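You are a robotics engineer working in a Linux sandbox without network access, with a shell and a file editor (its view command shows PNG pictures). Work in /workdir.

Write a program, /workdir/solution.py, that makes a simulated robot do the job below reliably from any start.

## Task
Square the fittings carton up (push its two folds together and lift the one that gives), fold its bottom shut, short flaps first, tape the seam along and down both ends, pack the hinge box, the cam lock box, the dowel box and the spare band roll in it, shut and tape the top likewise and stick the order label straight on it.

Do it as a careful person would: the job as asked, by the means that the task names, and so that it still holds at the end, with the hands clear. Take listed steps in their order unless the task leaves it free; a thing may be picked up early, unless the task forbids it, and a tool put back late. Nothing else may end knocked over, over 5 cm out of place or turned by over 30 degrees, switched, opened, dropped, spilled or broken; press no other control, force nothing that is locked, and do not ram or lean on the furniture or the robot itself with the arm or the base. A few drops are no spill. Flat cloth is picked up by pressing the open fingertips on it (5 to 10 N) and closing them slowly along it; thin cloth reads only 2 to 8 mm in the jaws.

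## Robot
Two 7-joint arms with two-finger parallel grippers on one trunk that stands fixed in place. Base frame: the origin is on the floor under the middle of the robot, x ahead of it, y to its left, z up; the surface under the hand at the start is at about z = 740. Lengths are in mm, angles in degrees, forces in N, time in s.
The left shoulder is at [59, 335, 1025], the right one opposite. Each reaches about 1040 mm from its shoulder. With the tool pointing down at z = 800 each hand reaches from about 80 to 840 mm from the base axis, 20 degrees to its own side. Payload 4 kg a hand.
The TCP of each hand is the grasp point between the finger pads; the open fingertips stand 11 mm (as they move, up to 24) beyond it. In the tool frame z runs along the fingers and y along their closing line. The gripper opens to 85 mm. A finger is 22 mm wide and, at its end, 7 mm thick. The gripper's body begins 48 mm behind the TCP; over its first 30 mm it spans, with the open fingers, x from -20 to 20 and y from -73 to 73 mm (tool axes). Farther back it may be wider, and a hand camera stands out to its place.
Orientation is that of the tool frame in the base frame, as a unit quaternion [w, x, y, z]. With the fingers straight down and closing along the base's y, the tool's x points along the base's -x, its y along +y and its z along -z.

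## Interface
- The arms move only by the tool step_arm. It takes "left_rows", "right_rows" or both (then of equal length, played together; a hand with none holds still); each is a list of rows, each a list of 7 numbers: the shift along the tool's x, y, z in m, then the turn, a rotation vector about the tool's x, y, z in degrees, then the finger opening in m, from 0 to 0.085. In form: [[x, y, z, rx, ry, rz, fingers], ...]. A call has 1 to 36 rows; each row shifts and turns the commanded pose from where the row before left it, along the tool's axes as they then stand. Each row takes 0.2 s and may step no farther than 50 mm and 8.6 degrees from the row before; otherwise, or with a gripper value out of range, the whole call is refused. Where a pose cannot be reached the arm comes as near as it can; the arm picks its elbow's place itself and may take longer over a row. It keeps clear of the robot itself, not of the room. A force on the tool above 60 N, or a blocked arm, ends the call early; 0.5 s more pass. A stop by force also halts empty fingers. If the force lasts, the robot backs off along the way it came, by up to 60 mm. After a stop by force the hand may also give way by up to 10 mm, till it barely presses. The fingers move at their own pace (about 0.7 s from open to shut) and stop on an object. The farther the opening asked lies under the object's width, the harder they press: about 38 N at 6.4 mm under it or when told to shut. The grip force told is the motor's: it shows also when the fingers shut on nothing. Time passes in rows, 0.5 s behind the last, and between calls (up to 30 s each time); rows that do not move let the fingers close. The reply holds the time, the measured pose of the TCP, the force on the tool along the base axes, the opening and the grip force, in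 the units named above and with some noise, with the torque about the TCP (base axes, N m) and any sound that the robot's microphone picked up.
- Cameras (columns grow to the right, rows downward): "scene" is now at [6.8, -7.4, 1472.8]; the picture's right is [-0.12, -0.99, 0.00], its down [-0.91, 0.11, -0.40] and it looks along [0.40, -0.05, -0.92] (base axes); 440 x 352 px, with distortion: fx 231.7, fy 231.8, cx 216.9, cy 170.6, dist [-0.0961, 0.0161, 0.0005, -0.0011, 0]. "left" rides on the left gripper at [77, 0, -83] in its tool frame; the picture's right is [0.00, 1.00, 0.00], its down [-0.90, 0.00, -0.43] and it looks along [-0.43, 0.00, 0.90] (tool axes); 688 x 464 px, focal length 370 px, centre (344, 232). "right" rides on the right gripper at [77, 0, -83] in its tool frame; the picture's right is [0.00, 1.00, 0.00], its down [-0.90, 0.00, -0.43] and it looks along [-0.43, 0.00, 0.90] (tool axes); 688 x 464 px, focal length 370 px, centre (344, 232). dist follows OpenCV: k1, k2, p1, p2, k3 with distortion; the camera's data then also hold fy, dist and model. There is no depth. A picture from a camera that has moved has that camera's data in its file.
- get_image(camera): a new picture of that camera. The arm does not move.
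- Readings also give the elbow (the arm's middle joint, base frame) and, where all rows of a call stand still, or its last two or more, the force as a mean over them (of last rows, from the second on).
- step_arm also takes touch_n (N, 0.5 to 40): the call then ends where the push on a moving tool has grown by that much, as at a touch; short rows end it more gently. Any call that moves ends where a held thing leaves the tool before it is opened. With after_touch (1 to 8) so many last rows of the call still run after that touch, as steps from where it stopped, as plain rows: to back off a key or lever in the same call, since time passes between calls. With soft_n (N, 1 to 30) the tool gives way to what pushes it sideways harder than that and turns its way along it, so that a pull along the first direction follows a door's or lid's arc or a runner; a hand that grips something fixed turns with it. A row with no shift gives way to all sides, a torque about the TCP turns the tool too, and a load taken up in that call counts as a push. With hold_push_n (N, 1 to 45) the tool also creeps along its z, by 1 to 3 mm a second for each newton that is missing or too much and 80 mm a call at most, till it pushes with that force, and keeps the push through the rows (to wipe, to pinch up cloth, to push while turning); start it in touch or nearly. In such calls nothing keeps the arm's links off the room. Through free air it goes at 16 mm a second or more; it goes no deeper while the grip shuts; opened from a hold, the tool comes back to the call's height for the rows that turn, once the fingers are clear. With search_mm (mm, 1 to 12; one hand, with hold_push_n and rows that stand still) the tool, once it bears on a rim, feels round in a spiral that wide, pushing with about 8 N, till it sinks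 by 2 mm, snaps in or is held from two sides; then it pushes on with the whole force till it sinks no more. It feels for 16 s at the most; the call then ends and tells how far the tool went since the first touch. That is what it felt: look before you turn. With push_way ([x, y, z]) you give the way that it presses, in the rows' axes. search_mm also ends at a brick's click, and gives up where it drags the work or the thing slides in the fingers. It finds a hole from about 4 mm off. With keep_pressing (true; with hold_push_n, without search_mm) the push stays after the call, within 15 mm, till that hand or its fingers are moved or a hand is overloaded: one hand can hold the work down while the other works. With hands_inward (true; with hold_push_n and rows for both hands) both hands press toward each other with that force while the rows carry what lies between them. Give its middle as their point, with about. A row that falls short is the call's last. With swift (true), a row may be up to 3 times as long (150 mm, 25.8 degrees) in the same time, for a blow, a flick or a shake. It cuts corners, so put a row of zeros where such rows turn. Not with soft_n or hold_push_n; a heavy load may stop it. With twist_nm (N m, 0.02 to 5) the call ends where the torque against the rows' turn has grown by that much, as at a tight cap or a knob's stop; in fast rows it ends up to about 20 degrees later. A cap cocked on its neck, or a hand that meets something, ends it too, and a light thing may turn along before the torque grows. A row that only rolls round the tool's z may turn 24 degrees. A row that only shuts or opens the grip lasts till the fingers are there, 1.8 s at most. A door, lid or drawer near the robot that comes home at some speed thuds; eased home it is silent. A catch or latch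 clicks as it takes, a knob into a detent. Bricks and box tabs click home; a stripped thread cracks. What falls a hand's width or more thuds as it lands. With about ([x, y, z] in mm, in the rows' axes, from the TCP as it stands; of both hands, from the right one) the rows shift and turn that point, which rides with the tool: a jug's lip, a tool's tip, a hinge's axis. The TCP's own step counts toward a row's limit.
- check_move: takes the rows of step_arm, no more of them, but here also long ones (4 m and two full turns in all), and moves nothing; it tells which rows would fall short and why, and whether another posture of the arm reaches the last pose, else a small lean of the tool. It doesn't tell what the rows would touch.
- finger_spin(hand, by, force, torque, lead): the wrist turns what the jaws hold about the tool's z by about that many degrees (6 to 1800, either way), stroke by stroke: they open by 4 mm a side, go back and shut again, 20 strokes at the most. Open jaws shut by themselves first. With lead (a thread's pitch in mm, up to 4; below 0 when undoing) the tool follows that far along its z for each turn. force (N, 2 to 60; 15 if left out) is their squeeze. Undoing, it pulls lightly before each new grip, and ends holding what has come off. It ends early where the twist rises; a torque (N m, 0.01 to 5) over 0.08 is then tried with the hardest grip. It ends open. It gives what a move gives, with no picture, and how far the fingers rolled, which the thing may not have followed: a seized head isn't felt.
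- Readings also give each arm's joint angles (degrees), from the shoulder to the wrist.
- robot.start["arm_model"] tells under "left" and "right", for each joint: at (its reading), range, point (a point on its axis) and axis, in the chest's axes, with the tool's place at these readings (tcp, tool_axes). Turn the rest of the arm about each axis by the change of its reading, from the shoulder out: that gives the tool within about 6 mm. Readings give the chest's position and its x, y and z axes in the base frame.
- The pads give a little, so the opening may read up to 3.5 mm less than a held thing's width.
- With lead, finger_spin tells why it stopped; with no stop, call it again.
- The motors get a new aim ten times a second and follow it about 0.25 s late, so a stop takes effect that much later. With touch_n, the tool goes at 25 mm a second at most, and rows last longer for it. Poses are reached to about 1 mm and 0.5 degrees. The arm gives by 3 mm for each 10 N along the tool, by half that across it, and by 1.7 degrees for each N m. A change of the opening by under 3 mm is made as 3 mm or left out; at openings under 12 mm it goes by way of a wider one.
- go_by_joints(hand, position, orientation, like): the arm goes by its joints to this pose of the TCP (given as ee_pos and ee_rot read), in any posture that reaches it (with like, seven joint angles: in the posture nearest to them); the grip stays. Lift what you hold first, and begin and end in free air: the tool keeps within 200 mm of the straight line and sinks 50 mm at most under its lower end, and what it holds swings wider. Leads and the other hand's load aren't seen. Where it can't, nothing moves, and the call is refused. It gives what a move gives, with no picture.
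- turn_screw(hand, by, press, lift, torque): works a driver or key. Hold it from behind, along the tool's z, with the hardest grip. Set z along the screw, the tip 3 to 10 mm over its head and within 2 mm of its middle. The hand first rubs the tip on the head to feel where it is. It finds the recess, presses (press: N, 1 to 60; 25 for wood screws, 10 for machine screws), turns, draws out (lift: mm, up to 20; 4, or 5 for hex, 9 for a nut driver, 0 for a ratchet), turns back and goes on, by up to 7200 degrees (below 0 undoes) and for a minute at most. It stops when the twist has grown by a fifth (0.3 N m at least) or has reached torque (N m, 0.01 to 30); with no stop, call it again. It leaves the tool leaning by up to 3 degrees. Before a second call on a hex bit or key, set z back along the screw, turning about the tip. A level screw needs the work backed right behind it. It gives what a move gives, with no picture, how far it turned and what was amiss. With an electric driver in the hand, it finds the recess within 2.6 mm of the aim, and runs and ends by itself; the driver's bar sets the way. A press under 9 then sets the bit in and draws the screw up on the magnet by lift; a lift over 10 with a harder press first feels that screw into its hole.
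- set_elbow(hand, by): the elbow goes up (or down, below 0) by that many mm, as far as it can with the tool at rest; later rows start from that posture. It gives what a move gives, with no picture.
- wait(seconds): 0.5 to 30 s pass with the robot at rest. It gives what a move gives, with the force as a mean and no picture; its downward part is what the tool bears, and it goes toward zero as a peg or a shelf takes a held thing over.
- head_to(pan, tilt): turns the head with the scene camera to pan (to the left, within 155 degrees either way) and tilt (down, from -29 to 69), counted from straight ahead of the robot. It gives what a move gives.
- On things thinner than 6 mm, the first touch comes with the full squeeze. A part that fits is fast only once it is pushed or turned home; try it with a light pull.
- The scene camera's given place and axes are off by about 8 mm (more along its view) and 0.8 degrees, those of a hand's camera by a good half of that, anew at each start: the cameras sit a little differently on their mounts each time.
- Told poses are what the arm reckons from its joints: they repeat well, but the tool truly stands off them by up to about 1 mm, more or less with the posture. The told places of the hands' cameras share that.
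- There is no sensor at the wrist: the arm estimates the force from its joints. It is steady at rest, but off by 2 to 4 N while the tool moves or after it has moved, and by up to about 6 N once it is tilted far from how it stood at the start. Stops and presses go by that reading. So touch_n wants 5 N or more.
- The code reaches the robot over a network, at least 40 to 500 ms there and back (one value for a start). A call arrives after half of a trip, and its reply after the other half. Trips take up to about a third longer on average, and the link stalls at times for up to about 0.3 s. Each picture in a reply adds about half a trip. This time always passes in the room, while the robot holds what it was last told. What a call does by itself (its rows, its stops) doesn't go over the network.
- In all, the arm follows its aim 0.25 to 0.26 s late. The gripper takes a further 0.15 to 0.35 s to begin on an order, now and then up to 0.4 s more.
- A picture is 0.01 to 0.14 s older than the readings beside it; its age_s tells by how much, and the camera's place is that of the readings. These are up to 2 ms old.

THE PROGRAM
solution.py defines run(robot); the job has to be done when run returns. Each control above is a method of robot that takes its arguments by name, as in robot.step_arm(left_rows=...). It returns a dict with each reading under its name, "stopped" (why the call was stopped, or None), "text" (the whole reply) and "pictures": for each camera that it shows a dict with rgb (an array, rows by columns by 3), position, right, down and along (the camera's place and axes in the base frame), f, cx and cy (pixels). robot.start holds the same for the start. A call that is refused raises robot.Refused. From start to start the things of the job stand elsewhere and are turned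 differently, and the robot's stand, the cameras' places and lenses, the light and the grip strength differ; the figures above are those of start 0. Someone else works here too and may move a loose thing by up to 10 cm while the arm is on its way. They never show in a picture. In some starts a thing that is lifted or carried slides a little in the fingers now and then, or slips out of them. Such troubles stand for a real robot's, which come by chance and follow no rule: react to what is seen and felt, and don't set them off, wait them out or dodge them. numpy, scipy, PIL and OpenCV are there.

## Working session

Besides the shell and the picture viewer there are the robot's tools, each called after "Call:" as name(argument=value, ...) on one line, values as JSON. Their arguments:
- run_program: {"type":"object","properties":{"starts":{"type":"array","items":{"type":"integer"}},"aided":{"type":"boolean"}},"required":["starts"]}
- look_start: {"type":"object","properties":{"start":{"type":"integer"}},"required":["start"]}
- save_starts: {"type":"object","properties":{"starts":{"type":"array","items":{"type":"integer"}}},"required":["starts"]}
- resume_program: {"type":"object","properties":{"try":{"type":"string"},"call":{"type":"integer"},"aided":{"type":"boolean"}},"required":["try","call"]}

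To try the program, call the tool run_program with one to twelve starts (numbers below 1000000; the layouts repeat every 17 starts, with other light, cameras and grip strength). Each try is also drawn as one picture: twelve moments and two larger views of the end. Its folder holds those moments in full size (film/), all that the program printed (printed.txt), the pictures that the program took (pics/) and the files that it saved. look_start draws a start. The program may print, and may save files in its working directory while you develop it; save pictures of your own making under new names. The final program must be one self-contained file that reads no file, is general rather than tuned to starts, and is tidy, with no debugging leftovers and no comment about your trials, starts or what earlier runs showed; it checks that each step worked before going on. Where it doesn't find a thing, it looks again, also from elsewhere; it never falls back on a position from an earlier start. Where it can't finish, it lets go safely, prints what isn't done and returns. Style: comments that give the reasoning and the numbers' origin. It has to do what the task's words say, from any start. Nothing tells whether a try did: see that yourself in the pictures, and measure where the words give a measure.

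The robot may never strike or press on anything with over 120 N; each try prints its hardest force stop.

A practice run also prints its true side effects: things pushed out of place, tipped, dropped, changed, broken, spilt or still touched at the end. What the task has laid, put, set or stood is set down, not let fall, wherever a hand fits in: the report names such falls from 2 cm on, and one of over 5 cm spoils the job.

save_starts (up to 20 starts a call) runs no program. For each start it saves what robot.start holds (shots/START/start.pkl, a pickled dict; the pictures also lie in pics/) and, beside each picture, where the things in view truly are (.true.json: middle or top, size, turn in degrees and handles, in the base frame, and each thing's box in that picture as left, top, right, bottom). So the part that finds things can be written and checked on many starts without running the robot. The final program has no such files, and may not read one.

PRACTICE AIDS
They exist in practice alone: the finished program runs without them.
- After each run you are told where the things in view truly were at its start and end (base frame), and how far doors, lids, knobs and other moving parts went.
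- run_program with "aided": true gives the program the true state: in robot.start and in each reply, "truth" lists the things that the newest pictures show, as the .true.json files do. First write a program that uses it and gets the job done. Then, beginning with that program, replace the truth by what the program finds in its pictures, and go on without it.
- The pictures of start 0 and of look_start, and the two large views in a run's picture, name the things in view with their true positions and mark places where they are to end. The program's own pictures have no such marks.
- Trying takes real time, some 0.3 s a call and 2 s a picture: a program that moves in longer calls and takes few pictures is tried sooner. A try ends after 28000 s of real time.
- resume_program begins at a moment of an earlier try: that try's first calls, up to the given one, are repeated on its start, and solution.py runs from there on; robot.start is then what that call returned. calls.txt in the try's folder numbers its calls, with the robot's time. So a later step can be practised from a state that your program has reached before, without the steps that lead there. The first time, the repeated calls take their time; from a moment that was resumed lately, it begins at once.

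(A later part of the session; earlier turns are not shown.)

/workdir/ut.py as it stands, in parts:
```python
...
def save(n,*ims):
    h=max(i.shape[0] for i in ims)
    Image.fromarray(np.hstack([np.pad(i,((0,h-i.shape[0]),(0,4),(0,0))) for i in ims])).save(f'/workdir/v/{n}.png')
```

```bash
cd /workdir && sed -n '/^class Eyes/,$p' src/eyes.py
```

```text
class Eyes:
    """Knows where and in which stance the things were last seen."""

    def __init__(self, body):
        self.body = body
        self.error = {camera: np.zeros(6) for camera in (SCENE, *HANDS)}
        # Until the table is seen: the part of it that lies under the hands.
        self.front, self.right, self.left, self.leaflet = 430, -400, 400, [(720, -400), (720, 400)]
        self.tint, self.level = {}, np.zeros(3)
        self.stances = {CARTON: [FLAT], GUN: [GUN_MODEL], LABEL: [LINER_MODEL], **{n: good_models(*GOODS[n]) for n in GOODS}}
        self.model = {name: models[0] for name, models in self.stances.items()}
        self.place, self.values, self.seen = {}, {}, set()

    def note(self, name, place, model=None, values=None):
        self.model[name] = model or self.model[name]
        self.place[name], self.values[name] = place.but(z=self.model[name].height), values

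    def solids(self, name):
        place = self.place[name]
        return self.model[name].at(place, self.values[name]) + [place.put(s) for s in self.model[name].extras]

    def points(self, *names):
        """Points on the edges and faces of those of these things that stand on the table."""
        return np.vstack([vec(0, 0, -1e4), *[dots(s) for name in names if name in self.place for s in self.solids(name)]])

    def others(self, *names):
        return self.points(*[name for name in self.place if name not in names])

    def off_others(self, points, name):
        """How far these points stay outside of the ground that the other things and the leaflet cover; negative inside."""
        things = [np.vstack(self.solids(other)) for other in self.place if other != name] + [self.leaflet_solid()]
        hulls = [cv2.convexHull(np.float32(corners[:, :2])) for corners in things]
        return min(-cv2.pointPolygonTest(hull, (x, y), True) for hull in hulls for x, y, _ in points)

    def to_leaflet(self, points):
        x, y = points[..., 0], points[..., 1]
        (x0, y0), (x1, y1) = self.leaflet
        beside = np.maximum(0, np.maximum(y0 - y, y - y1))
        ahead = np.interp(y, (y0, y1), (x0, x1)) - x
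        return np.where(beside > 0, np.hypot(beside, np.maximum(ahead, 0)), ahead)

    def room(self, points):
        """How far these points lie from the table's edges and in front of the leaflet, whichever is less."""
        x, y = points[..., 0], points[..., 1]
        return np.min([x - self.front, self.front + USED_DEPTH - x, y - self.right, self.left - y, self.to_leaflet(points)], 0)

    def leaflet_solid(self):
        """It leans back from its foot."""
        return np.array([(x + back, y, TABLE + up) for x, y in self.leaflet for back, up in ((0, 0), (95, 265), (130, 0))])

    def spots(self, step, margin):
        """A grid over the table, up to margin from its edges."""
        grid = np.mgrid[self.front + margin:self.front + USED_DEPTH:step, self.right:self.left:step].reshape(2, -1).T
        return grid[self.room(grid) >= margin]

    def view(self, camera, picture=None):
        """A picture in which the table is a grey of 1 and the robot is masked."""
        view = View(camera, picture or self.body.call('get_image', camera=camera)['pictures'][camera], self.error[camera])
        view.hidden = view.draw(robot_solids(self.body), 3 if camera == SCENE else 10)
        spots = self.spots(15, 20)
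        pixels = view.project(np.c_[spots, np.full(len(spots), TABLE)])
        colours = view.read(view.rgb, pixels)[view.read(view.hidden, pixels, 1) == 0] + 1
        tints = colours / colours.mean(1, keepdims=True)
        known = self.tint.get(camera)
        # The light is warm, so the bare table is at most a tenth redder than it is blue.
        grey = abs(tints - (vec(1.06, 1, .94) if known is None else known)).max(1) < (.11 if known is None else .05)
        grey &= colours.mean(1) > 50
        if grey.sum() > 30:
            self.tint.setdefault(camera, np.median(tints[grey], 0))
        level = np.median(colours[grey].mean(1)) if grey.sum() > 30 else 130
        view.rgb = view.rgb / np.float32(level * self.tint.get(camera, 1))
        return view

    def find_table(self, view):
        """The table's edges and the leaflet's foot: straight lines in a picture from the head, laid flat at 4 mm a pixel."""
        xs, ys = np.arange(150, 1200, 4), np.arange(-900, 900, 4)

        def laid_flat(slope=0):
            x, y = np.meshgrid(xs, ys, indexing='ij')
            return view.read(view.rgb, view.project(np.stack([x + slope * y, y, np.full(x.shape, TABLE)], -1)))

        def rise(image, axis, before, after):
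            """How much brighter that many pixels after each are than that many before it."""
            return (np.mean([np.roll(image, -k - 1, axis) for k in range(after)], 0)
                    - np.mean([np.roll(image, k + 1, axis) for k in range(before)], 0))

        # The floor may be as grey as the table, but the front edge between them is a thin strip of pale wood.
        rgb = laid_flat()
        wood = rgb[:, abs(ys) < 450] @ (2, 0, -1)
        strip = np.percentile(wood - np.maximum(np.roll(wood, 5, 0), np.roll(wood, -5, 0)), 60, 1)[xs < 700]
        expect(strip.max() > .1, 'the table is not in sight')
        front = strip.argmax() + 2
        side = np.median(rise(rgb[front:front + 70].min(2), 1, 4, 4), 0)
        right = np.argmax(side[:-TABLE_WIDTH // 4] - side[TABLE_WIDTH // 4:])
        self.front, self.right, self.left = xs[front], ys[right], ys[right] + TABLE_WIDTH
        self.body.arm[RIGHT].wall = self.right - 145    # the room's wall runs that far from the table
        feet = []
        for slope in np.arange(-.3, .31, .02):
            white = np.clip(laid_flat(slope)[..., 0], 1, 1.3)
            foot = cv2.blur(rise(white, 0, 10, 3), (LEAFLET_WIDTH // 4, 1))
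            foot *= (abs(xs - self.front - 450) < 200)[:, None] & (abs(ys - (self.left + self.right) / 2) < 350)
            row, column = np.unravel_index(foot.argmax(), foot.shape)
            feet.append((foot.max(), xs[row], ys[column], slope))
        _, x, y, slope = max(feet)
        self.leaflet = [(x + slope * end, end) for end in (y - LEAFLET_WIDTH / 2, y + LEAFLET_WIDTH / 2)]

    def covers(self, name, view):
        """What hides the thing in this view, or could be taken for it."""
        solids = [self.leaflet_solid()] if name != CARTON else []
        for other, place in self.place.items():
            alike = self.model[name].colour in ('brown', 'orange') and self.model[other].colour in ('brown', 'orange', 'yellow')
            nearer = other == CARTON and name in self.place and (
                norm((place.middle - view.position)[:2]) < norm((self.place[name].middle - view.position)[:2]))
            if other != name and (alike or nearer):
                solids += self.solids(other)
        return view.hidden | view.draw(solids, 1 if view.name == SCENE else 3)

    def match(self, name, model, views, hidden, place):
        """Fits a model from place on: the share of its outline that shows, its place and its values."""
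        # The carton is fitted in all cameras at once, which agree to 3 mm.
        wider = {'reaches': (28, 14, 8, 4, 3), 'slack': 3} if name == CARTON else {}
        place, values, share, looks = fit(model, place.but(z=model.height), views, hidden, **wider)
        if model is LINER_MODEL:
            place, _, share, looks = fit(LABEL_MODEL, place, views, hidden, reaches=(4, 3))
            share *= share      # the bare liner has half of that outline too
        if name == GUN:         # only its red handle tells which way it points
            axis = np.linspace(*model.at(place, values)[1].reshape(2, 4, 3).mean(1), 12)
            share *= min(1, 2.5 * max(v.read(v.mask('red'), v.project(axis)).mean() for v in views))
        # A fit counts the less, the farther it has strained the model beyond its spread.
        share *= math.exp(-(np.maximum((abs(values - model.values) - 2) / model.spread - 1, 0) ** 2).sum() / 8)
        if name in GOODS and len(values) and self.off_others([place.middle], name) > 10:
            share = 0       # there is nothing for it to lie on
        return share * min(1, looks / (12 if [v.name for v in views] == [SCENE] else 30)), place, model, values

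    def see(self, name, views):
        """Notes where the thing is, if the views show it: where it was or, failing that, anywhere in any stance.

        Returns the share of its outline that shows, or 0."""
        hidden, last = [self.covers(name, v) for v in views], self.place.get(name)
        fits = [self.match(name, self.model[name], views, hidden, last)] if last else []
        if not fits or fits[0][0] < SURE or name == CARTON and len(self.stances[name]) > 1:
            spots = self.spots(12 if name == CARTON else 7, -10)
            for model in self.stances[name]:
                places = search(model, views, hidden, spots) + ([last] if last and model is not self.model[name] else [])
                fits += [self.match(name, model, views, hidden, place) for place in places]
        share, place, model, values = max(fits, default=(0, None, None, None),
                                          key=lambda f: f[0] + .1 * bool(last and f[1].near(last, 15, 10)))
        if share > SEEN:
            if last and model.period == 180 and abs(wrap(place.yaw - last.yaw)) > 90:
                place, values = place.facing(last.yaw), None
            if last and model.period < 180:     # it is round
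                place = place.but(yaw=last.yaw)
            self.note(name, place, model, values)
            self.seen.add(name)
        return share * (share > SEEN)

    def reddest(self, views):
        """Roughly where the gun is, as nothing else on the table is red. None if it does not show."""
        spots = self.spots(8, -40)
        points = np.c_[spots, np.full(len(spots), TABLE + 35)]
        red = sum(v.read(cv2.blur(v.mask('red') * (1 - self.covers(GUN, v)), (9, 9)), v.project(points)) for v in views)
        return points[red.argmax()] if red.max() > .6 else None

    def see_fallen_gun(self, views, near):
        hidden, spots = [self.covers(GUN, v) for v in views], near[:2] + np.mgrid[-130:131:13, -130:131:13].reshape(2, -1).T
        models = [FallenGun.on_table(pitch, roll) for pitch in (-20, 0, 20) for roll in range(0, 360, 45)]
        fits = [self.match(GUN, model, views, hidden, place)
                for model in models for place in search(model, views, hidden, spots)[:2]]
        share, place, _, values = max(fits, default=(0, None, None, None), key=lambda f: f[0])
        if share > SEEN:
            self.note(GUN, place, FallenGun(*values))
        return share > SEEN

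    def look(self, name, *cameras):
        return self.see(name, [self.view(camera) for camera in cameras])

    def unmoved(self, name, *cameras):
        """Whether the thing shows where it was noted; the note stays as it is."""
        noted = self.place[name], self.model[name], self.values[name]
        there = self.look(name, *cameras) and self.place[name].near(noted[0], 8, 5)
        self.note(name, *noted)
        return there

    def slide(self, hand, colour, solids, spread, camera):
        """How a thing has slid between the pads, where solids tell in the tool's axes how it should lie:
        along x and z, and turned about y. None if it does not show. A shift along y is the camera's error."""
        p, R = self.body.pose(hand)

        def slid(dx, dz, turn, dy):
            return [p + (s @ turned(Y, turn).T + (dx, dy, dz)) @ R.T for s in solids]

        view, model = self.view(camera), Model(colour, slid, 0, 360, (0, 0, 0, 0), spread, [(0, 0, 12, 0), (0, 0, -12, 0)])
        _, values, share, looks = fit(model, Place(0, 0, 0, 0), [view], [view.hidden], (), (14, 8, 4, 3, 2), (1e-3,) * 3)
        return values[:3] if share > .4 and looks > 20 else None       # part of its outline may be against a like colour

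    def calibrate(self, views):
        """Finds how the cameras sit on their mounts: that must make the flat carton fit all views at once."""
        hidden = [v.hidden for v in views]
        place, _, share, _ = fit(FLAT, self.place[CARTON], views, hidden, list(self.error.values()), (35, 25, 14, 8, 4, 3, 3))
        if share > SURE:
            self.note(CARTON, place)
        else:
            for error in self.error.values():
                error[:] = 0
        return share > SURE
```

```bash
cd /workdir && cat m.py | head -30; ls runs/065_start207/pics | grep png | awk -F_ '$1>=323 && $1<=428' | tr '\n' ' '; cd runs/065_start207/pics; /workdir/m.py a 4 0.5 $(ls $PWD/*.png | awk -F/ '{n=$NF+0; if(n>=323&&n<=363) print}') 2>&1 | tail -2
```

```text
#!/usr/bin/env python3
# montage: m.py out cols scale [r] files...
import sys
from PIL import Image, ImageDraw
out,cols,sc=sys.argv[1],int(sys.argv[2]),float(sys.argv[3])
fs=sys.argv[4:]; r=False
if fs[0]=='r': r=True; fs=fs[1:]
ims=[Image.open(f).convert('RGB') for f in fs]
if r: ims=[i.rotate(180) if 'scene' not in f else i for i,f in zip(ims,fs)]
w=int(max(i.width for i in ims)*sc); h=int(max(i.height for i in ims)*sc)
W=Image.new('RGB',(w*min(cols,len(ims)),h*((len(ims)+cols-1)//cols)))
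for k,(i,f) in enumerate(zip(ims,fs)):
    s=min(w/i.width,h/i.height)
    j=i.resize((int(i.width*s),int(i.height*s)),Image.LANCZOS)
    ImageDraw.Draw(j).text((3,3),f.split('/')[-1][:-4] if cols<9 else '',fill=(255,255,0))
    W.paste(j,(w*(k%cols),h*(k//cols)))
W.save('/workdir/v/'+out+'.png')
323_left.png 324_right.png 325_scene.png 328_scene.png 337_left.png 339_left.png 346_right.png 347_scene.png 361_left.png 362_right.png 363_scene.png 365_left.png 366_right.png 367_scene.png 369_left.png 370_right.png 371_scene.png 374_scene.png 383_left.png 385_left.png 391_right.png 392_scene.png 409_left.png 410_right.png 411_scene.png 413_left.png 414_right.png 415_scene.png 418_left.png 420_left.png 426_right.png 427_scene.png 
```

```bash
cd /workdir && sed -n 1,330p src/skills.py
```

```text
# ---------------------------------------------------------------- looking about

def park(body, eyes, *hands):
    """Up and out to the hand's own side, with the camera to the front."""
    middle = (eyes.left + eyes.right) / 4
    body.fly(**{h: (vec(500, middle + SIDE[h] * 360, 1080), frame(leaning(X, 20), X)) for h in hands})


def views_from(body, eyes, **poses):
    with suppress(FellShort):       # a picture tells from where it was taken
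        body.fly(**{h: body.arm[h].within_reach(pose) for h, pose in poses.items()})
    return [eyes.view(h) for h in poses]


def vantages(body, eyes):
    """Views down on the table, from one pair of places after another."""
    for ahead, aside in ((230, 370), (200, 170), (370, 280), (90, 280)):
        eye = {h: vec(eyes.front + ahead, (eyes.left + eyes.right) / 2 + SIDE[h] * aside, TABLE + 450)
               for h in HANDS if h not in body.carrying}
        yield views_from(body, eyes, **{h: eye_pose(e, e - Z - SIDE[h] * .15 * Y, X) for h, e in eye.items()}) + [eyes.view(SCENE)]


def find(body, eyes, *names):
    """Looks for these things all over the table. Returns those that are not found."""
    for views in vantages(body, eyes):
        names = [name for name in names if eyes.see(name, views) < LIKELY]
        if not names:
            break
    return [name for name in names if name not in eyes.place or look_over(body, eyes, name) < (LIKELY if name in GOODS else SEEN)]


def look_over(body, eyes, name):
    """A look from straight above with the nearer hand, which tells a thing's turn best."""
    point = eyes.place[name].middle
    hand = LEFT if point[1] > 60 else RIGHT
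    return eyes.see(name, views_from(body, eyes, **{hand: eye_pose(point + 380 * Z, point, X)}))


def approach(body, eyes, name, hover, *cameras, close=None):
    """Someone may move a thing while the arm is on its way. So this flies to the poses that hover gives for its place
    and looks; if there is close, it goes on to those poses and looks again. Returns the place."""
    doubted = False
    for _ in range(4):
        before = eyes.place[name]
        body.fly(**hover(before))
        expect(eyes.look(name, *cameras), f'the {name} is not as expected')
        place, back = eyes.place[name], dict(body.aim)
        if place.near(before, 20, 10):
            if not close:
                return place
            poses = close(place)
            body.move(mm=25, **poses)
            if doubted or eyes.unmoved(name, *cameras):
                return place
            doubted = True
            body.move(**{h: back[h] for h in poses})
    raise Trouble(f'the {name} does not stay in its place')


def survey(body, eyes):
    """Finds the table and the flat carton, and with the carton the errors of the cameras."""
    body.call('head_to', pan=0, tilt=52)
    body.shift(left=50 * Z, right=50 * Z)
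    park(body, eyes, *HANDS)
    scene = eyes.view(SCENE)
    eyes.find_table(scene)
    expect(eyes.see(CARTON, [scene]) or not find(body, eyes, CARTON), 'the carton is not in sight')
    middle = eyes.place[CARTON].middle
    # Two views a hand, rolled a quarter turn apart, tell a camera's shift from its turn.
    views = views_from(body, eyes, **{h: eye_pose(middle + (-30, 130 * s, 440), middle + (-30, 100 * s, 0), X)
                                      for h, s in SIDE.items()})
    views += views_from(body, eyes, **{h: eye_pose(middle + (-100, 260 * s, 380), middle + (0, 60 * s, 0), s * Y)
                                       for h, s in SIDE.items()})
    expect(eyes.calibrate([scene, *views]), 'the views of the carton do not agree')
    eyes.find_table(scene)


# ---------------------------------------------------------------- squaring the carton up

ALONG = -30     # where the fingers meet the folds: toward the robot, but wholly on the walls
SLIDE = 70      # the carton slides this far to the right as it rises, away from the goods


def drag_poses(flat, gap):
    """Shut fingertips on top of the flat carton; its left side lies a little lower."""
    return {h: by_tip(flat.at(-115 * s, ALONG + 10, gap + 11 - 1.5 * s), frame(leaning(flat.w, 15), flat.w))
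            for h, s in SIDE.items()}


def drag(body, eyes, goal):
    """Shifts the flat carton, and turns it once it is clear of its neighbours."""
    def hover(flat):
        return {h: [body.arm[h].within_reach(drag_poses(flat, 200)[h]), drag_poses(flat, 0)[h]] for h in HANDS}

    flat = approach(body, eyes, CARTON, hover, *HANDS, SCENE, close=lambda flat: drag_poses(flat, 55))
    body.feel(**drag_poses(flat, 12))
    body.move(mm=5, rest=2, **drag_poses(flat, -7))
    way = [drag_poses(goal.but(yaw=yaw), -7) for yaw in np.linspace(flat.yaw, goal.yaw, 5)]
    body.move(mm=10, deg=4, **{h: [poses[h] for poses in way] for h in HANDS})
    body.move(mm=20, **drag_poses(goal, 40))
    body.shift(left=100 * Z, right=100 * Z)
    eyes.note(CARTON, goal)


def fold_poses(flat):
    """Shut fingertips at the two folds. Flat finger faces would lock both layers in dead centre,
    so they lean, and a corner meets the lower layer on the left and the upper one on the right."""
    return (by_tip(flat.at(-203, ALONG, 2), frame(leaning(flat.u, 10), flat.w)),
            by_tip(flat.at(202, ALONG, 8), frame(leaning(-flat.u, 10), flat.w)))


def squared(flat):
    """Where the carton lies once it is square: its lower wall has not moved but for the slide."""
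    return Place(*flat.at(SLIDE - 76)[:2], ON_SIDE, flat.yaw)


def square_up(body, eyes):
    """Squeezes the folds and lifts the right one on its arc."""
    def hover(flat):
        left, right = fold_poses(flat)
        return {LEFT: [body.arm[LEFT].within_reach(shifted(left, 200 * Z)), left],
                RIGHT: [body.arm[RIGHT].within_reach(shifted(right, 200 * Z)), right, shifted(right, 140 * Z - 150 * flat.u)]}

    def close(flat):
        expect(min(hand_gap(pose, eyes.others(CARTON)) for pose in fold_poses(flat)) > -2, 'there is no room at the folds')
        return {h: shifted(pose, 65 * Z) for h, pose in zip(HANDS, fold_poses(flat))}

    flat = approach(body, eyes, CARTON, hover, *HANDS, SCENE, close=close)
    u, (left, right) = flat.u, fold_poses(flat)
    body.feel(left=shifted(left, 4 * Z), right=shifted(right, 4 * Z))
    body.move(left=left, right=right)
    body.shift(left=28 * u, right=-28 * u, mm=3, rest=2)
    tips = {h: body.pose(h)[0] + body.aim[h][1][:, 2] * tip_length(0) for h in HANDS}
    expect(abs((tips[RIGHT] - tips[LEFT]) @ u - 381) < 9, 'the fingers did not meet the folds')
    hub = tips[RIGHT] - 150 * (cos(2) * u + sin(2) * Z)

    def poses(angle):
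        press = np.interp(angle, [10, 30, 50, 80], [16, 4, 2, 1])       # the squeeze fades as the fold gives
        short = np.interp(angle, [45, 80], [0, 5])                      # the finger rolls onto the corner
        lean = np.interp(angle, [20, 85], [10, 33])                     # clear of the rising left wall
        slide = np.interp(angle, [30, 85], [0, SLIDE]) * u
        roll = 7 * ((cos(10) - cos(lean)) * u + (sin(lean) - sin(10)) * Z)
        diagonal = unit((220 + 150 * cos(angle)) * u + 150 * sin(angle) * Z)
        arc = (150 - short) * (cos(angle) * u + sin(angle) * Z)
        tip = hub + slide + arc - press * diagonal
        tilt = next((t for t in range(0, 31) if body.arm[RIGHT].room(by_tip(tip, turned(u, t) @ right[1])) > 25), 30)
        return (by_tip(tips[LEFT] + slide + press * u + roll, frame(leaning(u, lean), flat.w)),
                by_tip(tip + 10 * sin(tilt) * Z, turned(u, tilt) @ right[1]))

    way = [poses(a) for a in (10, 20, 30, 45, 60, 75, 85)]
    body.move(left=[p[0] for p in way], right=[p[1] for p in way], mm=8)
    body.shift(left=-25 * u + 30 * Z)
    body.shift(left=-50 * u + 170 * Z)
    crease_corners(body, squared(flat))


def crease_corners(body, box):
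    """The corners spring back by 43 degrees, so they are creased that far past square. A finger on top does it:
    a push from the side would only slide the carton. The right hand keeps it up until that finger is there."""
    def on_top(angle, gap):
        top = box.at(-45 + 150 * cos(angle), ALONG / 2, HALF_WIDTH + 150 * (sin(angle) - 1) + 2 + gap)
        return by_tip(top, frame(leaning(box.u, 15), box.w))

    body.move(left=on_top(90, 40), rest=0)
    body.move(left=on_top(90, -4), mm=6, rest=2)
    expect(body.lag(LEFT)[2] > 1.5, 'the carton has not risen')
    body.shift(right=15 * Z + 6 * box.u, mm=5, rest=0)
    body.shift(right=60 * Z + 90 * box.u)
    body.move(left=[on_top(angle, -5) for angle in range(95, 136, 5)] + [on_top(135, -8)], mm=8)
    body.wait(CREASE_TIME - 2)
    body.move(left=[on_top(angle, 0) for angle in (135, 127, 118, 109, 100, 92)] + [on_top(92, 15)], mm=8)
    body.shift(left=70 * Z - 90 * box.u)


# ---------------------------------------------------------------- carrying the carton

SPREAD = 60     # of the fingertips that hold the carton: both stay on its 96 mm wall


def wall_pose(hand, place, half, tilt, inner):
    """Fingertips on the wall that lies half from the middle, along u for the right hand and against it for the left.

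    The hand leans out to clear wall and flaps, more so with its camera on the inner side, and is swung about u by tilt."""
    out, (lean, side) = -SIDE[hand] * place.u, (48, -1) if inner else (33, 1)
    down = turned(place.u, tilt) @ -Z
    R = frame(cos(lean) * down - sin(lean) * out, side * out)
    return by_tip(place.middle + half * out + 10 * side * R[:, 0], R, SPREAD)


class Carry:
    """A way for the carton between both hands, by its ends or its long walls.

    A flip lifts it and turns its near side up; otherwise it slides on the table."""

    def __init__(self, body, start, end, by_ends, flip, inner=()):
        self.arm, self.half = body.arm, HALF_LENGTH if by_ends else HALF_WIDTH
        change = wrap(end.yaw - start.yaw, 180)
        self.start = start = start.but(yaw=start.yaw + (0 if by_ends else 90)).facing(-90)     # u to the right hand
        self.end = end = end.but(yaw=start.yaw + change)
        turn = 90 if flip else 0
        way = [(start.toward(end, f), turn * f) for f in np.linspace(0, 1, 5)]
        if flip:    # the farthest corner is 146 from the middle
            way = [(start, 0)] + [(p.but(z=TABLE + 165), t) for p, t in way] + [(end.but(z=end.middle[2] - 1), turn)]
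        higher = 18 if end.middle[2] < ON_SIDE else 0       # on its bottom it is so low that the hands would meet things
        self.way = [(Place(*p.middle + turned(p.u, turn - t) @ Z * higher, p.yaw), t) for p, t in way]
        # On its side the carton stays square only between fingertips that lie one over the other.
        tilts = range(30, 76, 5) if flip else (-35, 35, 45) if start.middle[2] == ON_SIDE else range(-30, 31, 10)
        self.inner, self.tilt, self.margin = dict(inner), {}, 60
        for h, arm in body.arm.items():
            # The wrist's roll ends where the camera points at the shoulder.
            self.inner.setdefault(h, any(unit((arm.shoulder - p.middle)[:2]) @ p.u[:2] * -SIDE[h] > cos(30) for p, _ in way))
            rooms = {tilt: arm.room(*[wall_pose(h, p, self.half, tilt - t, self.inner[h]) for p, t in self.way[:2] + self.way[-2:]])
                     for tilt in tilts}
            self.tilt[h] = max(rooms, key=lambda tilt: min(rooms[tilt], 60) - abs(tilt - turn * .6) / 3)
            self.margin = min(self.margin, rooms[self.tilt[h]])

    def poses(self, gap, part=slice(None)):
        return {h: [wall_pose(h, p, self.half + gap, self.tilt[h] - t, self.inner[h]) for p, t in self.way[part]] for h in HANDS}

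    def off(self, place, height, wish):
        """Poses well out from the walls and their flaps, tilted as near to each hand's wish as the arm reaches."""
        poses = {}
        for h, arm in self.arm.items():
            options = [wall_pose(h, place.but(z=height), self.half + 48, wish[h] + change, self.inner[h])
                       for change in sorted(range(-60, 61, 10), key=abs)]
            poses[h] = arm.within_reach(max(options, key=lambda pose: min(arm.room(pose), 10)))
        return poses

    def above(self, place):
        return self.off(place, max(place.middle[2] + 175, TABLE + 245), dict.fromkeys(HANDS, 15))

    def beside(self, index):
        place, turn = self.way[index]
        return self.off(place, place.middle[2] + 70, {h: self.tilt[h] - turn for h in HANDS})


def carry(body, eyes, end, by_ends=True, flip=False):
    """Squeezes the carton between both hands and brings it to end."""
    def hover(place):
        plan = Carry(body, place, end, by_ends, flip)
        inner.update(plan.inner)        # the wrists are then set for that
        return {h: [pose, plan.beside(0)[h]] + plan.poses(0)[h] for h, pose in plan.above(plan.start).items()}

    def squeeze(place):
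        """Each hand aims 7 mm into the wall, which takes some 10 N."""
        return (body.lag(RIGHT) - body.lag(LEFT)) @ place.u

    inner = {}
    plan = Carry(body, approach(body, eyes, CARTON, hover, *HANDS, SCENE), end, by_ends, flip, inner)
    first, last = slice(1), slice(-1, None)
    body.feel(**{h: [pose] + plan.poses(22, first)[h] for h, pose in plan.beside(0).items()})
    # From this near only the head sees it whole.
    expect(not (eyes.look(CARTON, SCENE) and not eyes.place[CARTON].near(plan.start.but(yaw=eyes.place[CARTON].yaw), 22, 1)),
           'the carton has been moved')
    # The push spreads the fingers. They open as it comes, or the robot takes it for a grip and stops when that fades.
    body.move(mm=5, rest=0, **{h: (*poses[0][:2], SPREAD - 4) for h, poses in plan.poses(-5, first).items()})
    body.move(mm=5, rest=3, **plan.poses(-7, first))
    expect(7 < squeeze(plan.start) < 22, 'the carton is not between the hands')
    body.move(mm=15, deg=5, rest=2, **plan.poses(-7, slice(1, None)))
    held = squeeze(plan.end)
    body.move(mm=8, **plan.poses(22, last))
    body.move(**{h: [plan.beside(-1)[h], pose] for h, pose in plan.above(plan.end).items()})
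    expect(held > 5, 'the carton slipped out of the hands')


def swing(body, eyes, goal):
    """Slides and yaws the standing carton: by its ends while they point more to the sides, else by its long walls."""
    while not eyes.place[CARTON].near(goal, 25, 7):
        start = eyes.place[CARTON].facing(0)
        end = goal.but(z=start.middle[2]).facing(start.yaw)
        for change in (-133, -47, 47, 133):
            if min(start.yaw, end.yaw) + 8 < change < max(start.yaw, end.yaw) - 8:
                end = start.toward(end, (change - start.yaw) / (end.yaw - start.yaw))
        carry(body, eyes, end, abs(wrap((start.yaw + end.yaw) / 2, 180)) > 47)
        eyes.note(CARTON, end)


# ---------------------------------------------------------------- folding the flaps

CREASE_TIME = 10        # a crease held this long springs back by 40 %; longer gains nothing


def flap_pose(hinge, inward, angle, R, radius, gap=0):
    """Fingertips on the outer face of a flap that is folded inward by angle."""
    along, face = cos(angle) * Z + sin(angle) * inward, sin(angle) * Z - cos(angle) * inward
    corner = 10.5 * abs(R[:, 0] @ face) + 6.5 * abs(R[:, 1] @ face)
    return by_tip(hinge + radius * along + (2.5 + corner + gap) * face, R)


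def fold_short_flaps(body, eyes):
    """Folds both at once, as one alone would push the carton away. Creased to 130 degrees,
    just short of the goods, they come to rest near 78."""
    def pose(box, hand, angle, gap=0):
        inward = SIDE[hand] * box.facing(-90).u
        hinge = box.at(z=SHORT_HINGE) - (HALF_LENGTH - 1.5) * inward
        return flap_pose(hinge, inward, angle, frame(leaning(inward, 15), -inward), 55, gap)

    def hover(box):
        return {h: [body.arm[h].within_reach(shifted(pose(box, h, 0, 35), 100 * Z)), pose(box, h, 130)] for h in HANDS}

    box = approach(body, eyes, CARTON, hover, *HANDS, SCENE).facing(-90)
    body.feel(**{h: pose(box, h, 0, 18) for h in HANDS})
    body.move(mm=8, **{h: [pose(box, h, a) for a in range(0, 91, 15)] for h in HANDS})
    stopped = body.move(mm=5, touch=20, **{h: [pose(box, h, a) for a in (105, 118, 130)] for h in HANDS})
    body.wait(CREASE_TIME)
    body.move(mm=8, **{h: [pose(box, h, a) for a in (115, 100, 85, 62)[2 * stopped:]] for h in HANDS})
    body.shift(**{h: 90 * Z - SIDE[h] * 70 * box.u for h in HANDS})


def fold_long_flaps(body, eyes):
    """A long flap jams on the short ones unless these lie flat, so the left hand holds them down
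    for the right flap, which then holds them for the left one."""
    def hinge(box, hand):
        return box.at(-70, SIDE[hand] * (HALF_WIDTH - 1.5), LONG_HINGE)

    def on_edge(box, angle, gap=0):
        """Pressing on the flap's edge pins the light carton, where a push on its face would slide it."""
        w, press = box.w, np.interp(angle, [10, 35], [4.5, 1.5]) - gap
        point = (FLAP - press) * (cos(angle) * Z + sin(angle) * w) + 1.5 * (sin(angle) * Z - cos(angle) * w)
        return by_tip(hinge(box, RIGHT) + point, frame(leaning(w, np.interp(angle, [15, 45], [20, 40])), -w))

    def on_face(box, hand, angle, lean, radius, gap=0):
        inward = -SIDE[hand] * box.w
        return flap_pose(hinge(box, hand), inward, angle, frame(leaning(inward, lean), -box.w), radius, gap)

    def holding(box, height=0):
        return by_tip(box.at(0, 30, LONG_HINGE - 6 + height), frame(leaning(-box.w, 10), -box.w), 85)
```

View /workdir/v/a.png

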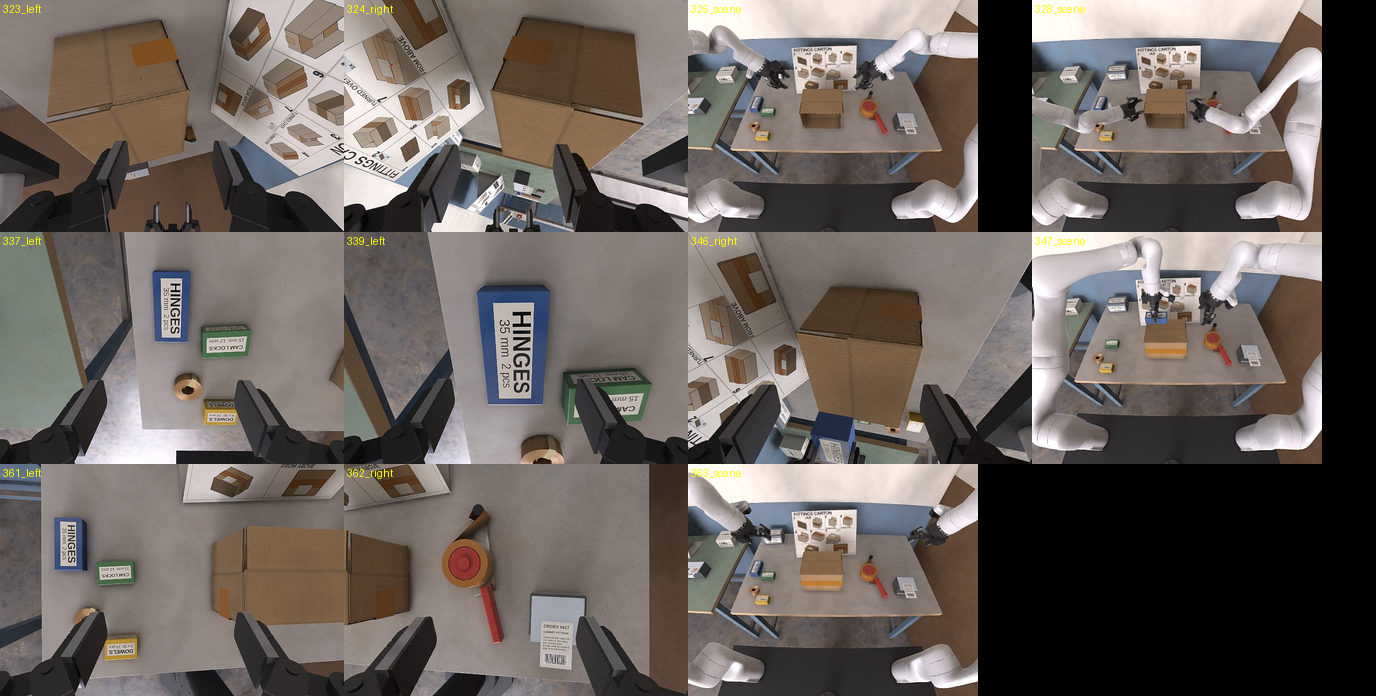

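```bash
cd /workdir && sed -n '330,$p' src/skills.py | head -330
```

```text
    def hover(box):
        box = box.facing(0)
        return {RIGHT: [shifted(on_edge(box, 0, 70), -80 * box.w), on_edge(box, 0), on_edge(box, 60)],
                LEFT: [body.arm[LEFT].within_reach(shifted(holding(box, 135), 40 * box.w)), holding(box)]}

    box = approach(body, eyes, CARTON, hover, *HANDS, SCENE).facing(0)
    body.move(left=holding(box, 100))
    body.feel(left=holding(box, 35))
    body.move(left=holding(box), mm=8)
    body.move(right=on_edge(box, 0, 20))
    body.move(right=[on_edge(box, a) for a in (0, 5, 10, 15, 20, 27, 35, 45)]
              + [on_face(box, RIGHT, a, 50, r) for a, r in ((60, 60), (75, 52), (90, 45), (101, 45))], mm=5, rest=2)
    expect(norm(body.lag(RIGHT)) < 13, 'the right long flap jams')
    body.move(left=holding(box, 105))
    body.move(left=[shifted(on_face(box, LEFT, 0, 30, 50, 25), 60 * Z), on_face(box, LEFT, 0, 30, 50, 15)])
    body.move(left=[on_face(box, LEFT, a, 30, 50) for a in (0, 15, 30, 45, 60, 75, 90, 99)], mm=8, rest=2)
    expect(norm(body.lag(LEFT)) < 13, 'the left long flap jams')
    body.wait(CREASE_TIME)
    body.shift(mm=10, **{h: 70 * Z + SIDE[h] * 40 * box.w for h in HANDS})
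    body.shift(**{h: 50 * Z + SIDE[h] * 70 * box.w for h in HANDS})


# ---------------------------------------------------------------- taping

ROLLER = vec(180, 32, 8)    # in the tool's axes, with the gun gripped just behind its roll
DOWN = -47      # of the roller under the top: half way down the ends
FAR_LEAN = 6    # of the gun on the far end; the push then points at the grip
LEAN = 80       # on the near end; the blade cuts at 39


def gun_pose(box, u, height, lean):
    """The pose that has the roller u along the seam and height over the top, with the gun nose down
    and its handle leaning toward the near end."""
    R = frame(box.w, leaning(box.u, lean))
    return box.at(u, 0, HALF_HEIGHT + height) - R @ ROLLER, R


# The roller's way in short: (u, height, lean).
TAPE_WAY = ((160, 40, 0), (145, DOWN, 0), (118, 8, 0), (40, 8, 0), (-40, 8, 25), (-105, 8, 55), (-117, -9, LEAN),
            (-117, DOWN, LEAN), (-145, DOWN, 30), (-150, 60, 20))


def beside_pose(box):
    """The left fingertips on the left flap, leaning away from the gun's path."""
    return by_tip(box.at(0, 53, HALF_HEIGHT - 2), frame(leaning(-box.w, 45), -box.w), 60)


class Grasp:
    """How a hand holds the gun: that many quarter turns round the handle from the roll's side,
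    pitched toward the nose, and set back from the roll."""

    def __init__(self, quarter=0, pitch=0, back=0):
        self.quarter, self.pitch, self.back = quarter, pitch, back
        self.axes = turned(X, 90 * quarter) @ turned(Y, pitch) @ frame(-Z, X)
        self.point = -back * X - 7.5 * self.axes[:, 2]      # the fingertips then just pass the handle

    def pose(self, gun, height=HANDLE_AXIS, pitch=0, roll=0):
        """The hand's pose for the gun at this place and in this stance."""
        R = turned(Z, gun.yaw) @ turned(Y, pitch) @ turned(X, roll)
        return gun.at(z=height) + R @ self.point, R @ self.axes

    def carrying_height(self):
        """Over the open flaps; held far back, the gun may hang its nose."""
        return 300 + 2 * self.back

    def laying(self, gun, height=0):
        """Held by the side, it is let go 40 degrees short of flat, where the hand is still clear of the table."""
        return shifted(self.pose(gun, *FallenGun.on_table(0, (0, -40, 0, 40)[self.quarter]).values), height * Z)


USUAL = Grasp()


def hold_shut(body, eyes):
    """The left fingertips, one on each long flap, hold the near end down."""
    def pose(box, height=0):
        box = box.facing(0)
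        return by_tip(box.at(-75, 0, HALF_HEIGHT - 9 + height), frame(leaning(box.u, 12), -box.u), 56)

    def hover(box):
        eye = box.at(z=330) - 260 * box.facing(0).w
        return {LEFT: [body.arm[LEFT].within_reach(pose(box, 130)), pose(box)],
                RIGHT: body.arm[RIGHT].within_reach(eye_pose(eye, box.middle, -box.facing(0).w))}

    box = approach(body, eyes, CARTON, hover, *HANDS, SCENE)
    body.move(left=pose(box, 70))
    body.move(left=pose(box), mm=8, rest=2)
    expect(4 < body.lag(LEFT)[2] < 14, 'the long flaps do not lie shut')
    return box.facing(0)


def take_gun(body, eyes):
    def hover(gun):
        return {RIGHT: [body.arm[RIGHT].within_reach((*USUAL.laying(gun, 240), 50)), USUAL.laying(gun)]}

    gun = approach(body, eyes, GUN, hover, RIGHT, close=lambda gun: {RIGHT: USUAL.laying(gun, 70)})
    body.feel(right=USUAL.laying(gun))
    body.grip(RIGHT, 0)
    expect(19 < body.opening(RIGHT) < 25, 'the handle of the tape gun is not in the fingers')
    eyes.level = np.zeros(3)
    if (slide := gun_slide(eyes)) is not None:
        eyes.level = slide      # it has not slid yet, so this much is the camera's error
    lift_gun(body, eyes, RIGHT, USUAL)


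def lift_gun(body, eyes, hand, grasp):
    body.hold(hand, GUN)
    body.grasp, pose = grasp, body.aim[hand]
    del eyes.place[GUN]
    body.move(mm=10, rest=0, **{hand: shifted(pose, 30 * Z)})
    body.move(mm=30, rest=0,
              **{hand: [shifted(pose, 80 * Z), body.arm[hand].within_reach(shifted(pose, grasp.carrying_height() * Z))]})


def gun_slide(eyes):
    """How the gun lies in the right hand now, by its roll: its weight turns it a little between the pads.

    None if the roll is nowhere near where it should be."""
    slide = eyes.slide(RIGHT, GUN_MODEL.colour, [(ROLL - HANDLE_AXIS * Z - USUAL.point) @ USUAL.axes], (6, .1, 8, 2), RIGHT)
    return None if slide is None else slide - eyes.level


def lay_gun(body, eyes, hand, spot):
    """Where it can't be seen how the gun hangs, the hand feels its way down. Returns whether it surely lies at spot."""
    arm, grasp = body.arm[hand], body.grasp
    body.fly(**{hand: [arm.within_reach(grasp.laying(spot, grasp.carrying_height())), grasp.laying(spot)]})
    seen = gun_slide(eyes) if grasp is USUAL else None
    slide = np.zeros(3) if seen is None else seen
    if seen is not None:
        body.move(mm=25, rest=0, **{hand: despite(slide, grasp.laying(spot, 70))})
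    # A gun that comes down on its nose stops the hand, or pries the jaws open.
    askew = body.move(mm=5, touch=14, **{hand: despite(slide, grasp.laying(spot, 20))}) or body.opening(hand) > 48
    if not askew:
        body.move(mm=5, rest=2, **{hand: despite(slide, grasp.laying(spot))})
    del body.carrying[hand]
    body.grip(hand, 85 if askew else 50)
    off = shifted(body.aim[hand], -60 * body.aim[hand][1][:, 2])
    body.move(**{hand: [off, arm.within_reach(shifted(off, 180 * Z))]})
    return not askew and (seen is not None or grasp is not USUAL)


def tape_seam(body, eyes, box):
    """Up the far end, along the seam and down the near end, where a tilt brings the blade down.

    The tape takes from about 5 N on, and 1 N m pries a weak grip open: the gun leans so that the lever stays short.
    For the same reason the roller is lifted round the corners. Returns whether it all sounded right."""
    def way(*points):
        poses = [despite(slide, gun_pose(box, *point)) for point in points]
        return [shifted(pose, -pose[1] @ bent) for pose in poses]

    def roll(normal, wanted, *points):
        """Rolls through the points, and takes what the hand then is held off too little or too much, in mm,
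        for the gun having given in the jaws. Returns that."""
        body.move(right=way(*points), mm=4, deg=2.5, rest=2)
        expect(body.opening(RIGHT) < 27, 'the tape gun has caught on something')
        miss = np.clip(wanted - (body.lag(RIGHT) - free) @ normal, -3, 3)
        bent[:] += miss * normal @ body.aim[RIGHT][1]
        return miss

    def tape_end(side, u, lean, heights):
        """Presses on an end and rolls over it, again and harder until the tape is heard to unwind, once in 20 mm."""
        normal, (first, *others) = side * box.u, [(side * u, height, lean) for height in heights]
        for harder in range(3):
            body.heard = ''
            for _ in range(4):
                if roll(normal, 4 + harder, first) < 1:
                    break
            body.move(right=way(*others), mm=4, rest=2)
            if body.heard.count('rip') - body.heard.count('snap') >= 3:
                return True
        return False

    def seen_slide():
        seen = gun_slide(eyes)
        expect(seen is not None and abs(seen[0]) < 15 and abs(seen[2]) < 13, 'the tape gun has slid in the fingers')
        return seen

    slide, bent = np.zeros(3), np.zeros(3)
    body.fly(right=way(*TAPE_WAY))
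    slide = seen_slide()
    body.feel(right=way((150, 40, 0), (145, -30, 0)))
    slide = seen_slide()
    body.move(right=way((145, -30, 0)), mm=5, rest=2)
    free = body.lag(RIGHT)
    ends = tape_end(1, 117, FAR_LEAN, (-30, DOWN, -5))
    roll(Z, 5, (119, 8, 0), (117, 16, 0), (105, 15, 0), (98, 8, 0))
    roll(Z, 5, (40, 8, 0))
    # The tape now holds the flaps: the left hand makes way and pins the carton from the side.
    aside = beside_pose(box)
    body.shift(left=50 * Z)
    body.shift(left=100 * box.w)
    body.fly(left=shifted(aside, 45 * Z + 15 * box.w))
    body.move(left=shifted(aside, 20 * Z))
    body.move(left=aside, mm=6)
    roll(Z, 5, (0, 8, 10), (-40, 8, 27))
    body.move(right=way((-80, 8, 44), (-106, 7, 52)), mm=4, deg=2.5, rest=1)
    bent[:] = 0
    body.move(right=way((-112, 18, 60), (-128, 13, 70), (-133, 0, 78), (-131, -11, LEAN)), mm=8, deg=4, rest=0)
    ends &= tape_end(-1, 121, LEAN, (-11, -28, DOWN))
    body.move(right=way((-123, DOWN, 55)), mm=8, deg=4, rest=0)
    for u, lean in ((-123, 40), (-124, 35), (-124, 30), (-122, 26)):
        body.heard = ''
        body.move(right=way((u, DOWN, lean)), mm=4, deg=2, rest=2)
        if cut := body.heard.rstrip().endswith('snap'):
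            break
    body.move(right=way((-145, DOWN, 30)), mm=6)
    body.move(right=way((-150, 60, 20)))
    body.shift(left=40 * Z, mm=15)
    body.move(left=body.arm[LEFT].within_reach(shifted(aside, 110 * Z + 50 * box.w)))
    return ends and cut


def seam_covered(body, eyes):
    """Whether no bare card, which is paler than tape, shows along the seam and down the near end."""
    def hover(box):
        box = box.facing(0)
        return {LEFT: body.arm[LEFT].within_reach(eye_pose(box.at(-210, 20, 270), box.at(-90, 0, 40), box.w))}

    box = approach(body, eyes, CARTON, hover, LEFT, SCENE).facing(0)
    view = eyes.view(LEFT)

    def depth(points):
        r, g, b = np.moveaxis(view.read(view.rgb, view.project(box.put(np.array(points)))), -1, 0)
        return np.median((r - b) / (r + g + b + .05), axis=-1)

    card = np.median(depth([[(u, w, HALF_HEIGHT) for w in (-60, -45, 45, 60)] for u in range(-100, 101, 10)]))
    top = depth([[(u, w, HALF_HEIGHT) for w in (-12, -8, 8, 12)] for u in range(-105, 106, 5)])
    end = depth([[(-HALF_LENGTH, w, HALF_HEIGHT - down) for w in (-12, -6, 6, 12)] for down in range(6, 39, 4)])
    return np.mean(top < 1.35 * card) < .05 and np.mean(end < 1.35 * card) < .2


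# ---------------------------------------------------------------- a gun that has fallen

SET_BACK = 30       # of the grip on it: clear of the plate, and with room for the other hand


def find_fallen_gun(body, eyes):
    """Two views from over it and apart tell how it lies."""
    eyes.place.pop(GUN, None)
    for k, views in enumerate(vantages(body, eyes)):
        point = eyes.reddest(views)
        if point is not None:
            hand = LEFT if point[1] > 30 else RIGHT
            park(body, eyes, *set(HANDS) - {hand})
            for side in (-1, 1):
                eye = point + 110 * side * heading(90 + 35 * k) + (-40, 0, 370)
                views += views_from(body, eyes, **{hand: eye_pose(eye, point - 30 * X, X)})
            if eyes.see_fallen_gun(views[-3:], point):
                return
    raise Trouble('the tape gun is not in sight')


def table_gap(pose):
    return (pose[0] + hand_parts(pose[2]).reshape(-1, 3) @ pose[1].T)[:, 2].min() - TABLE


def pick_gun_up(body, eyes):
    """Takes the handle by whichever two faces and with whichever hand will do best. Returns whether it holds it."""
    gun, (height, pitch, roll) = eyes.place[GUN], eyes.model[GUN].values
    obstacles = np.vstack([eyes.others(GUN)[::2], dots(eyes.leaflet_solid())])
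    own = np.vstack([dots(gun.put(s)) for s in FallenGun.turn([ROLL, PLATE, NOSE], height, pitch, roll)])
    options = []
    # The jaws right a handle that they meet askew.
    for quarter, lean, askew in product(range(4), range(-40, 41, 10), range(-30, 31, 15)):
        grasp = Grasp(quarter, lean, SET_BACK)
        grip = (*grasp.pose(gun, height, pitch, roll + askew), 46 + 10 * (quarter % 2))
        if grip[1][2, 2] < -cos(50) and (quarter != 2 or abs(lean) <= 20):
            back = shifted(grip, -50 * grip[1][:, 2])
            gap = min(table_gap(grip), hand_gap(grip, own), *[hand_gap(p, obstacles) for p in (grip, back, shifted(back, 70 * Z))])
            cost = abs(askew) / 3 + abs(lean) / 5 + (0, 10, 20, 10)[quarter] + 30 * (1 + grip[1][2, 2])
            for hand in HANDS:
                ease = min(4 * gap, body.arm[hand].room(grip, back))
                options.append((3 * min(ease, 16) - cost - 10 * (hand == LEFT), ease, hand, grasp, grip, back))
    _, ease, hand, grasp, grip, back = max(options, key=lambda option: option[0])
    if ease < -8:
        return False
    park(body, eyes, *set(HANDS) - {hand})
    above = body.arm[hand].within_reach(shifted(back, 200 * Z))
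    body.fly(**{hand: [above, back, grip]})
    if not body.move(mm=5, touch=12, **{hand: [body.arm[hand].within_reach(shifted(back, 70 * Z)), back, grip]}):
        body.grip(hand, 0)
        # The handle is 21 by 27 thick, and 41 together with the plate.
        if any(abs(body.opening(hand) - width) < 4 for width in ((22,), (28, 41))[grasp.quarter % 2]):
            lift_gun(body, eyes, hand, grasp)
            return True
        body.grip(hand, grip[2])
    body.move(mm=20, **{hand: [shifted(back, max(0, body.aim[hand][0][2] - back[0][2]) * Z), above]})
    return False


def drag_gun(body, eyes):
    """Shut fingertips press on its roll and drag it off what is in the way."""
    roll, gun = eyes.solids(GUN)[0], np.vstack(eyes.solids(GUN))[::3]
    top, obstacles = vec(*roll.mean(0)[:2], roll[:, 2].max()), np.vstack([eyes.others(GUN)[::2], dots(eyes.leaflet_solid())])

    def freedom(by):
        gaps = [eyes.off_others(gun + f * by, GUN) for f in (.3, .6, 1)]
        return sum(min(gap, 60, 5 * gap) for gap in gaps) + 3 * min(eyes.room(top + by) - 110, 0) - norm(by) / 10

    def poses(way, lean):
        R = frame(leaning(heading(way), lean), heading(way))
        return [by_tip(top + shift, R) for shift in (140 * Z, 20 * Z, -15 * Z, by - 15 * Z, by + 140 * Z)]

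    def merit(option):
        way = poses(*option[1:])
        return min(body.arm[option[0]].room(*way), 20) + 3 * min(10, *[hand_gap(p, obstacles) for p in way]) - option[2] / 10

    by = max((far * heading(way) for far in (60, 110, 160) for way in range(0, 360, 20)), key=freedom)
    hand, *option = max(product(HANDS, range(-90, 91, 30), (15, 30, 45)), key=merit)
    high, near, down, end, _ = poses(*option)
    park(body, eyes, *set(HANDS) - {hand})
    body.fly(**{hand: [body.arm[hand].within_reach(shifted(high, 100 * Z)), down, end]})
    body.feel(**{hand: [high, near]})
    if body.move(mm=5, touch=7, **{hand: shifted(down, (TABLE + 55 - top[2]) * Z)}):
        body.shift(mm=4, rest=0, **{hand: -6 * Z})
        body.shift(mm=6, **{hand: by})
    body.shift(**{hand: 60 * Z})
    body.move(**{hand: body.arm[hand].within_reach(shifted(body.aim[hand], 200 * Z))})


def free_gun_spot(body, eyes, hand):
    """A place right of the carton where this hand can lay the gun down and the right one can take it."""
    others = np.vstack([eyes.others()[::2], dots(eyes.leaflet_solid())])

    def reach(gun):
        return min(body.arm[hand].room(body.grasp.laying(gun, 110)), body.arm[RIGHT].room(USUAL.laying(gun, 70)), 15)

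    def merit(gun):
        outline = gun.put(np.vstack([ROLL[:24:2], np.linspace((-115, 0, 0), (190, -30, 0), 12)]))
```

```bash
cd /workdir && ls runs/065_start211/pics | grep png | awk -F_ '$1>=230 && $1<=360' | tr '\n' ' '; cat runs/065_start211/printed.txt | head; python3 -c "
from PIL import Image
im=Image.open('runs/065_start211/film.png'); im.crop((0,600,1280,1000)).save('v/a.png')"
```

```text
245_left.png 246_right.png 247_scene.png 249_left.png 250_right.png 251_scene.png 253_left.png 254_right.png 255_scene.png 257_left.png 258_right.png 259_scene.png 261_left.png 262_right.png 263_scene.png 266_right.png 268_right.png 280_left.png 281_right.png 282_scene.png 285_right.png 287_right.png 303_left.png 304_right.png 305_scene.png 308_right.png 312_right.png 314_left.png 315_right.png 316_scene.png 319_right.png 322_right.png 324_left.png 325_right.png 326_scene.png 329_right.png 332_right.png 335_left.png 336_right.png 337_scene.png 340_right.png 344_right.png 352_left.png 353_right.png 354_scene.png 356_left.png 357_right.png 358_scene.png 360_left.png Trying to tape the bottom: the tape gun slipped out of the fingers.
Trying to turn it over: the tape gun is not in sight.
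Trying to turn it over: the tape gun is not in sight.
Trying to turn it over: the tape gun is not in sight.
Trying to turn it over: the tape gun is not in sight.
Trying to turn it over: the tape gun is not in sight.
Trying to turn it over: the tape gun is not in sight.
Not done: turn it over; stand it upright; pack it and fold the short top flaps; fold the long top flaps; tape the top; stick the label on.
```

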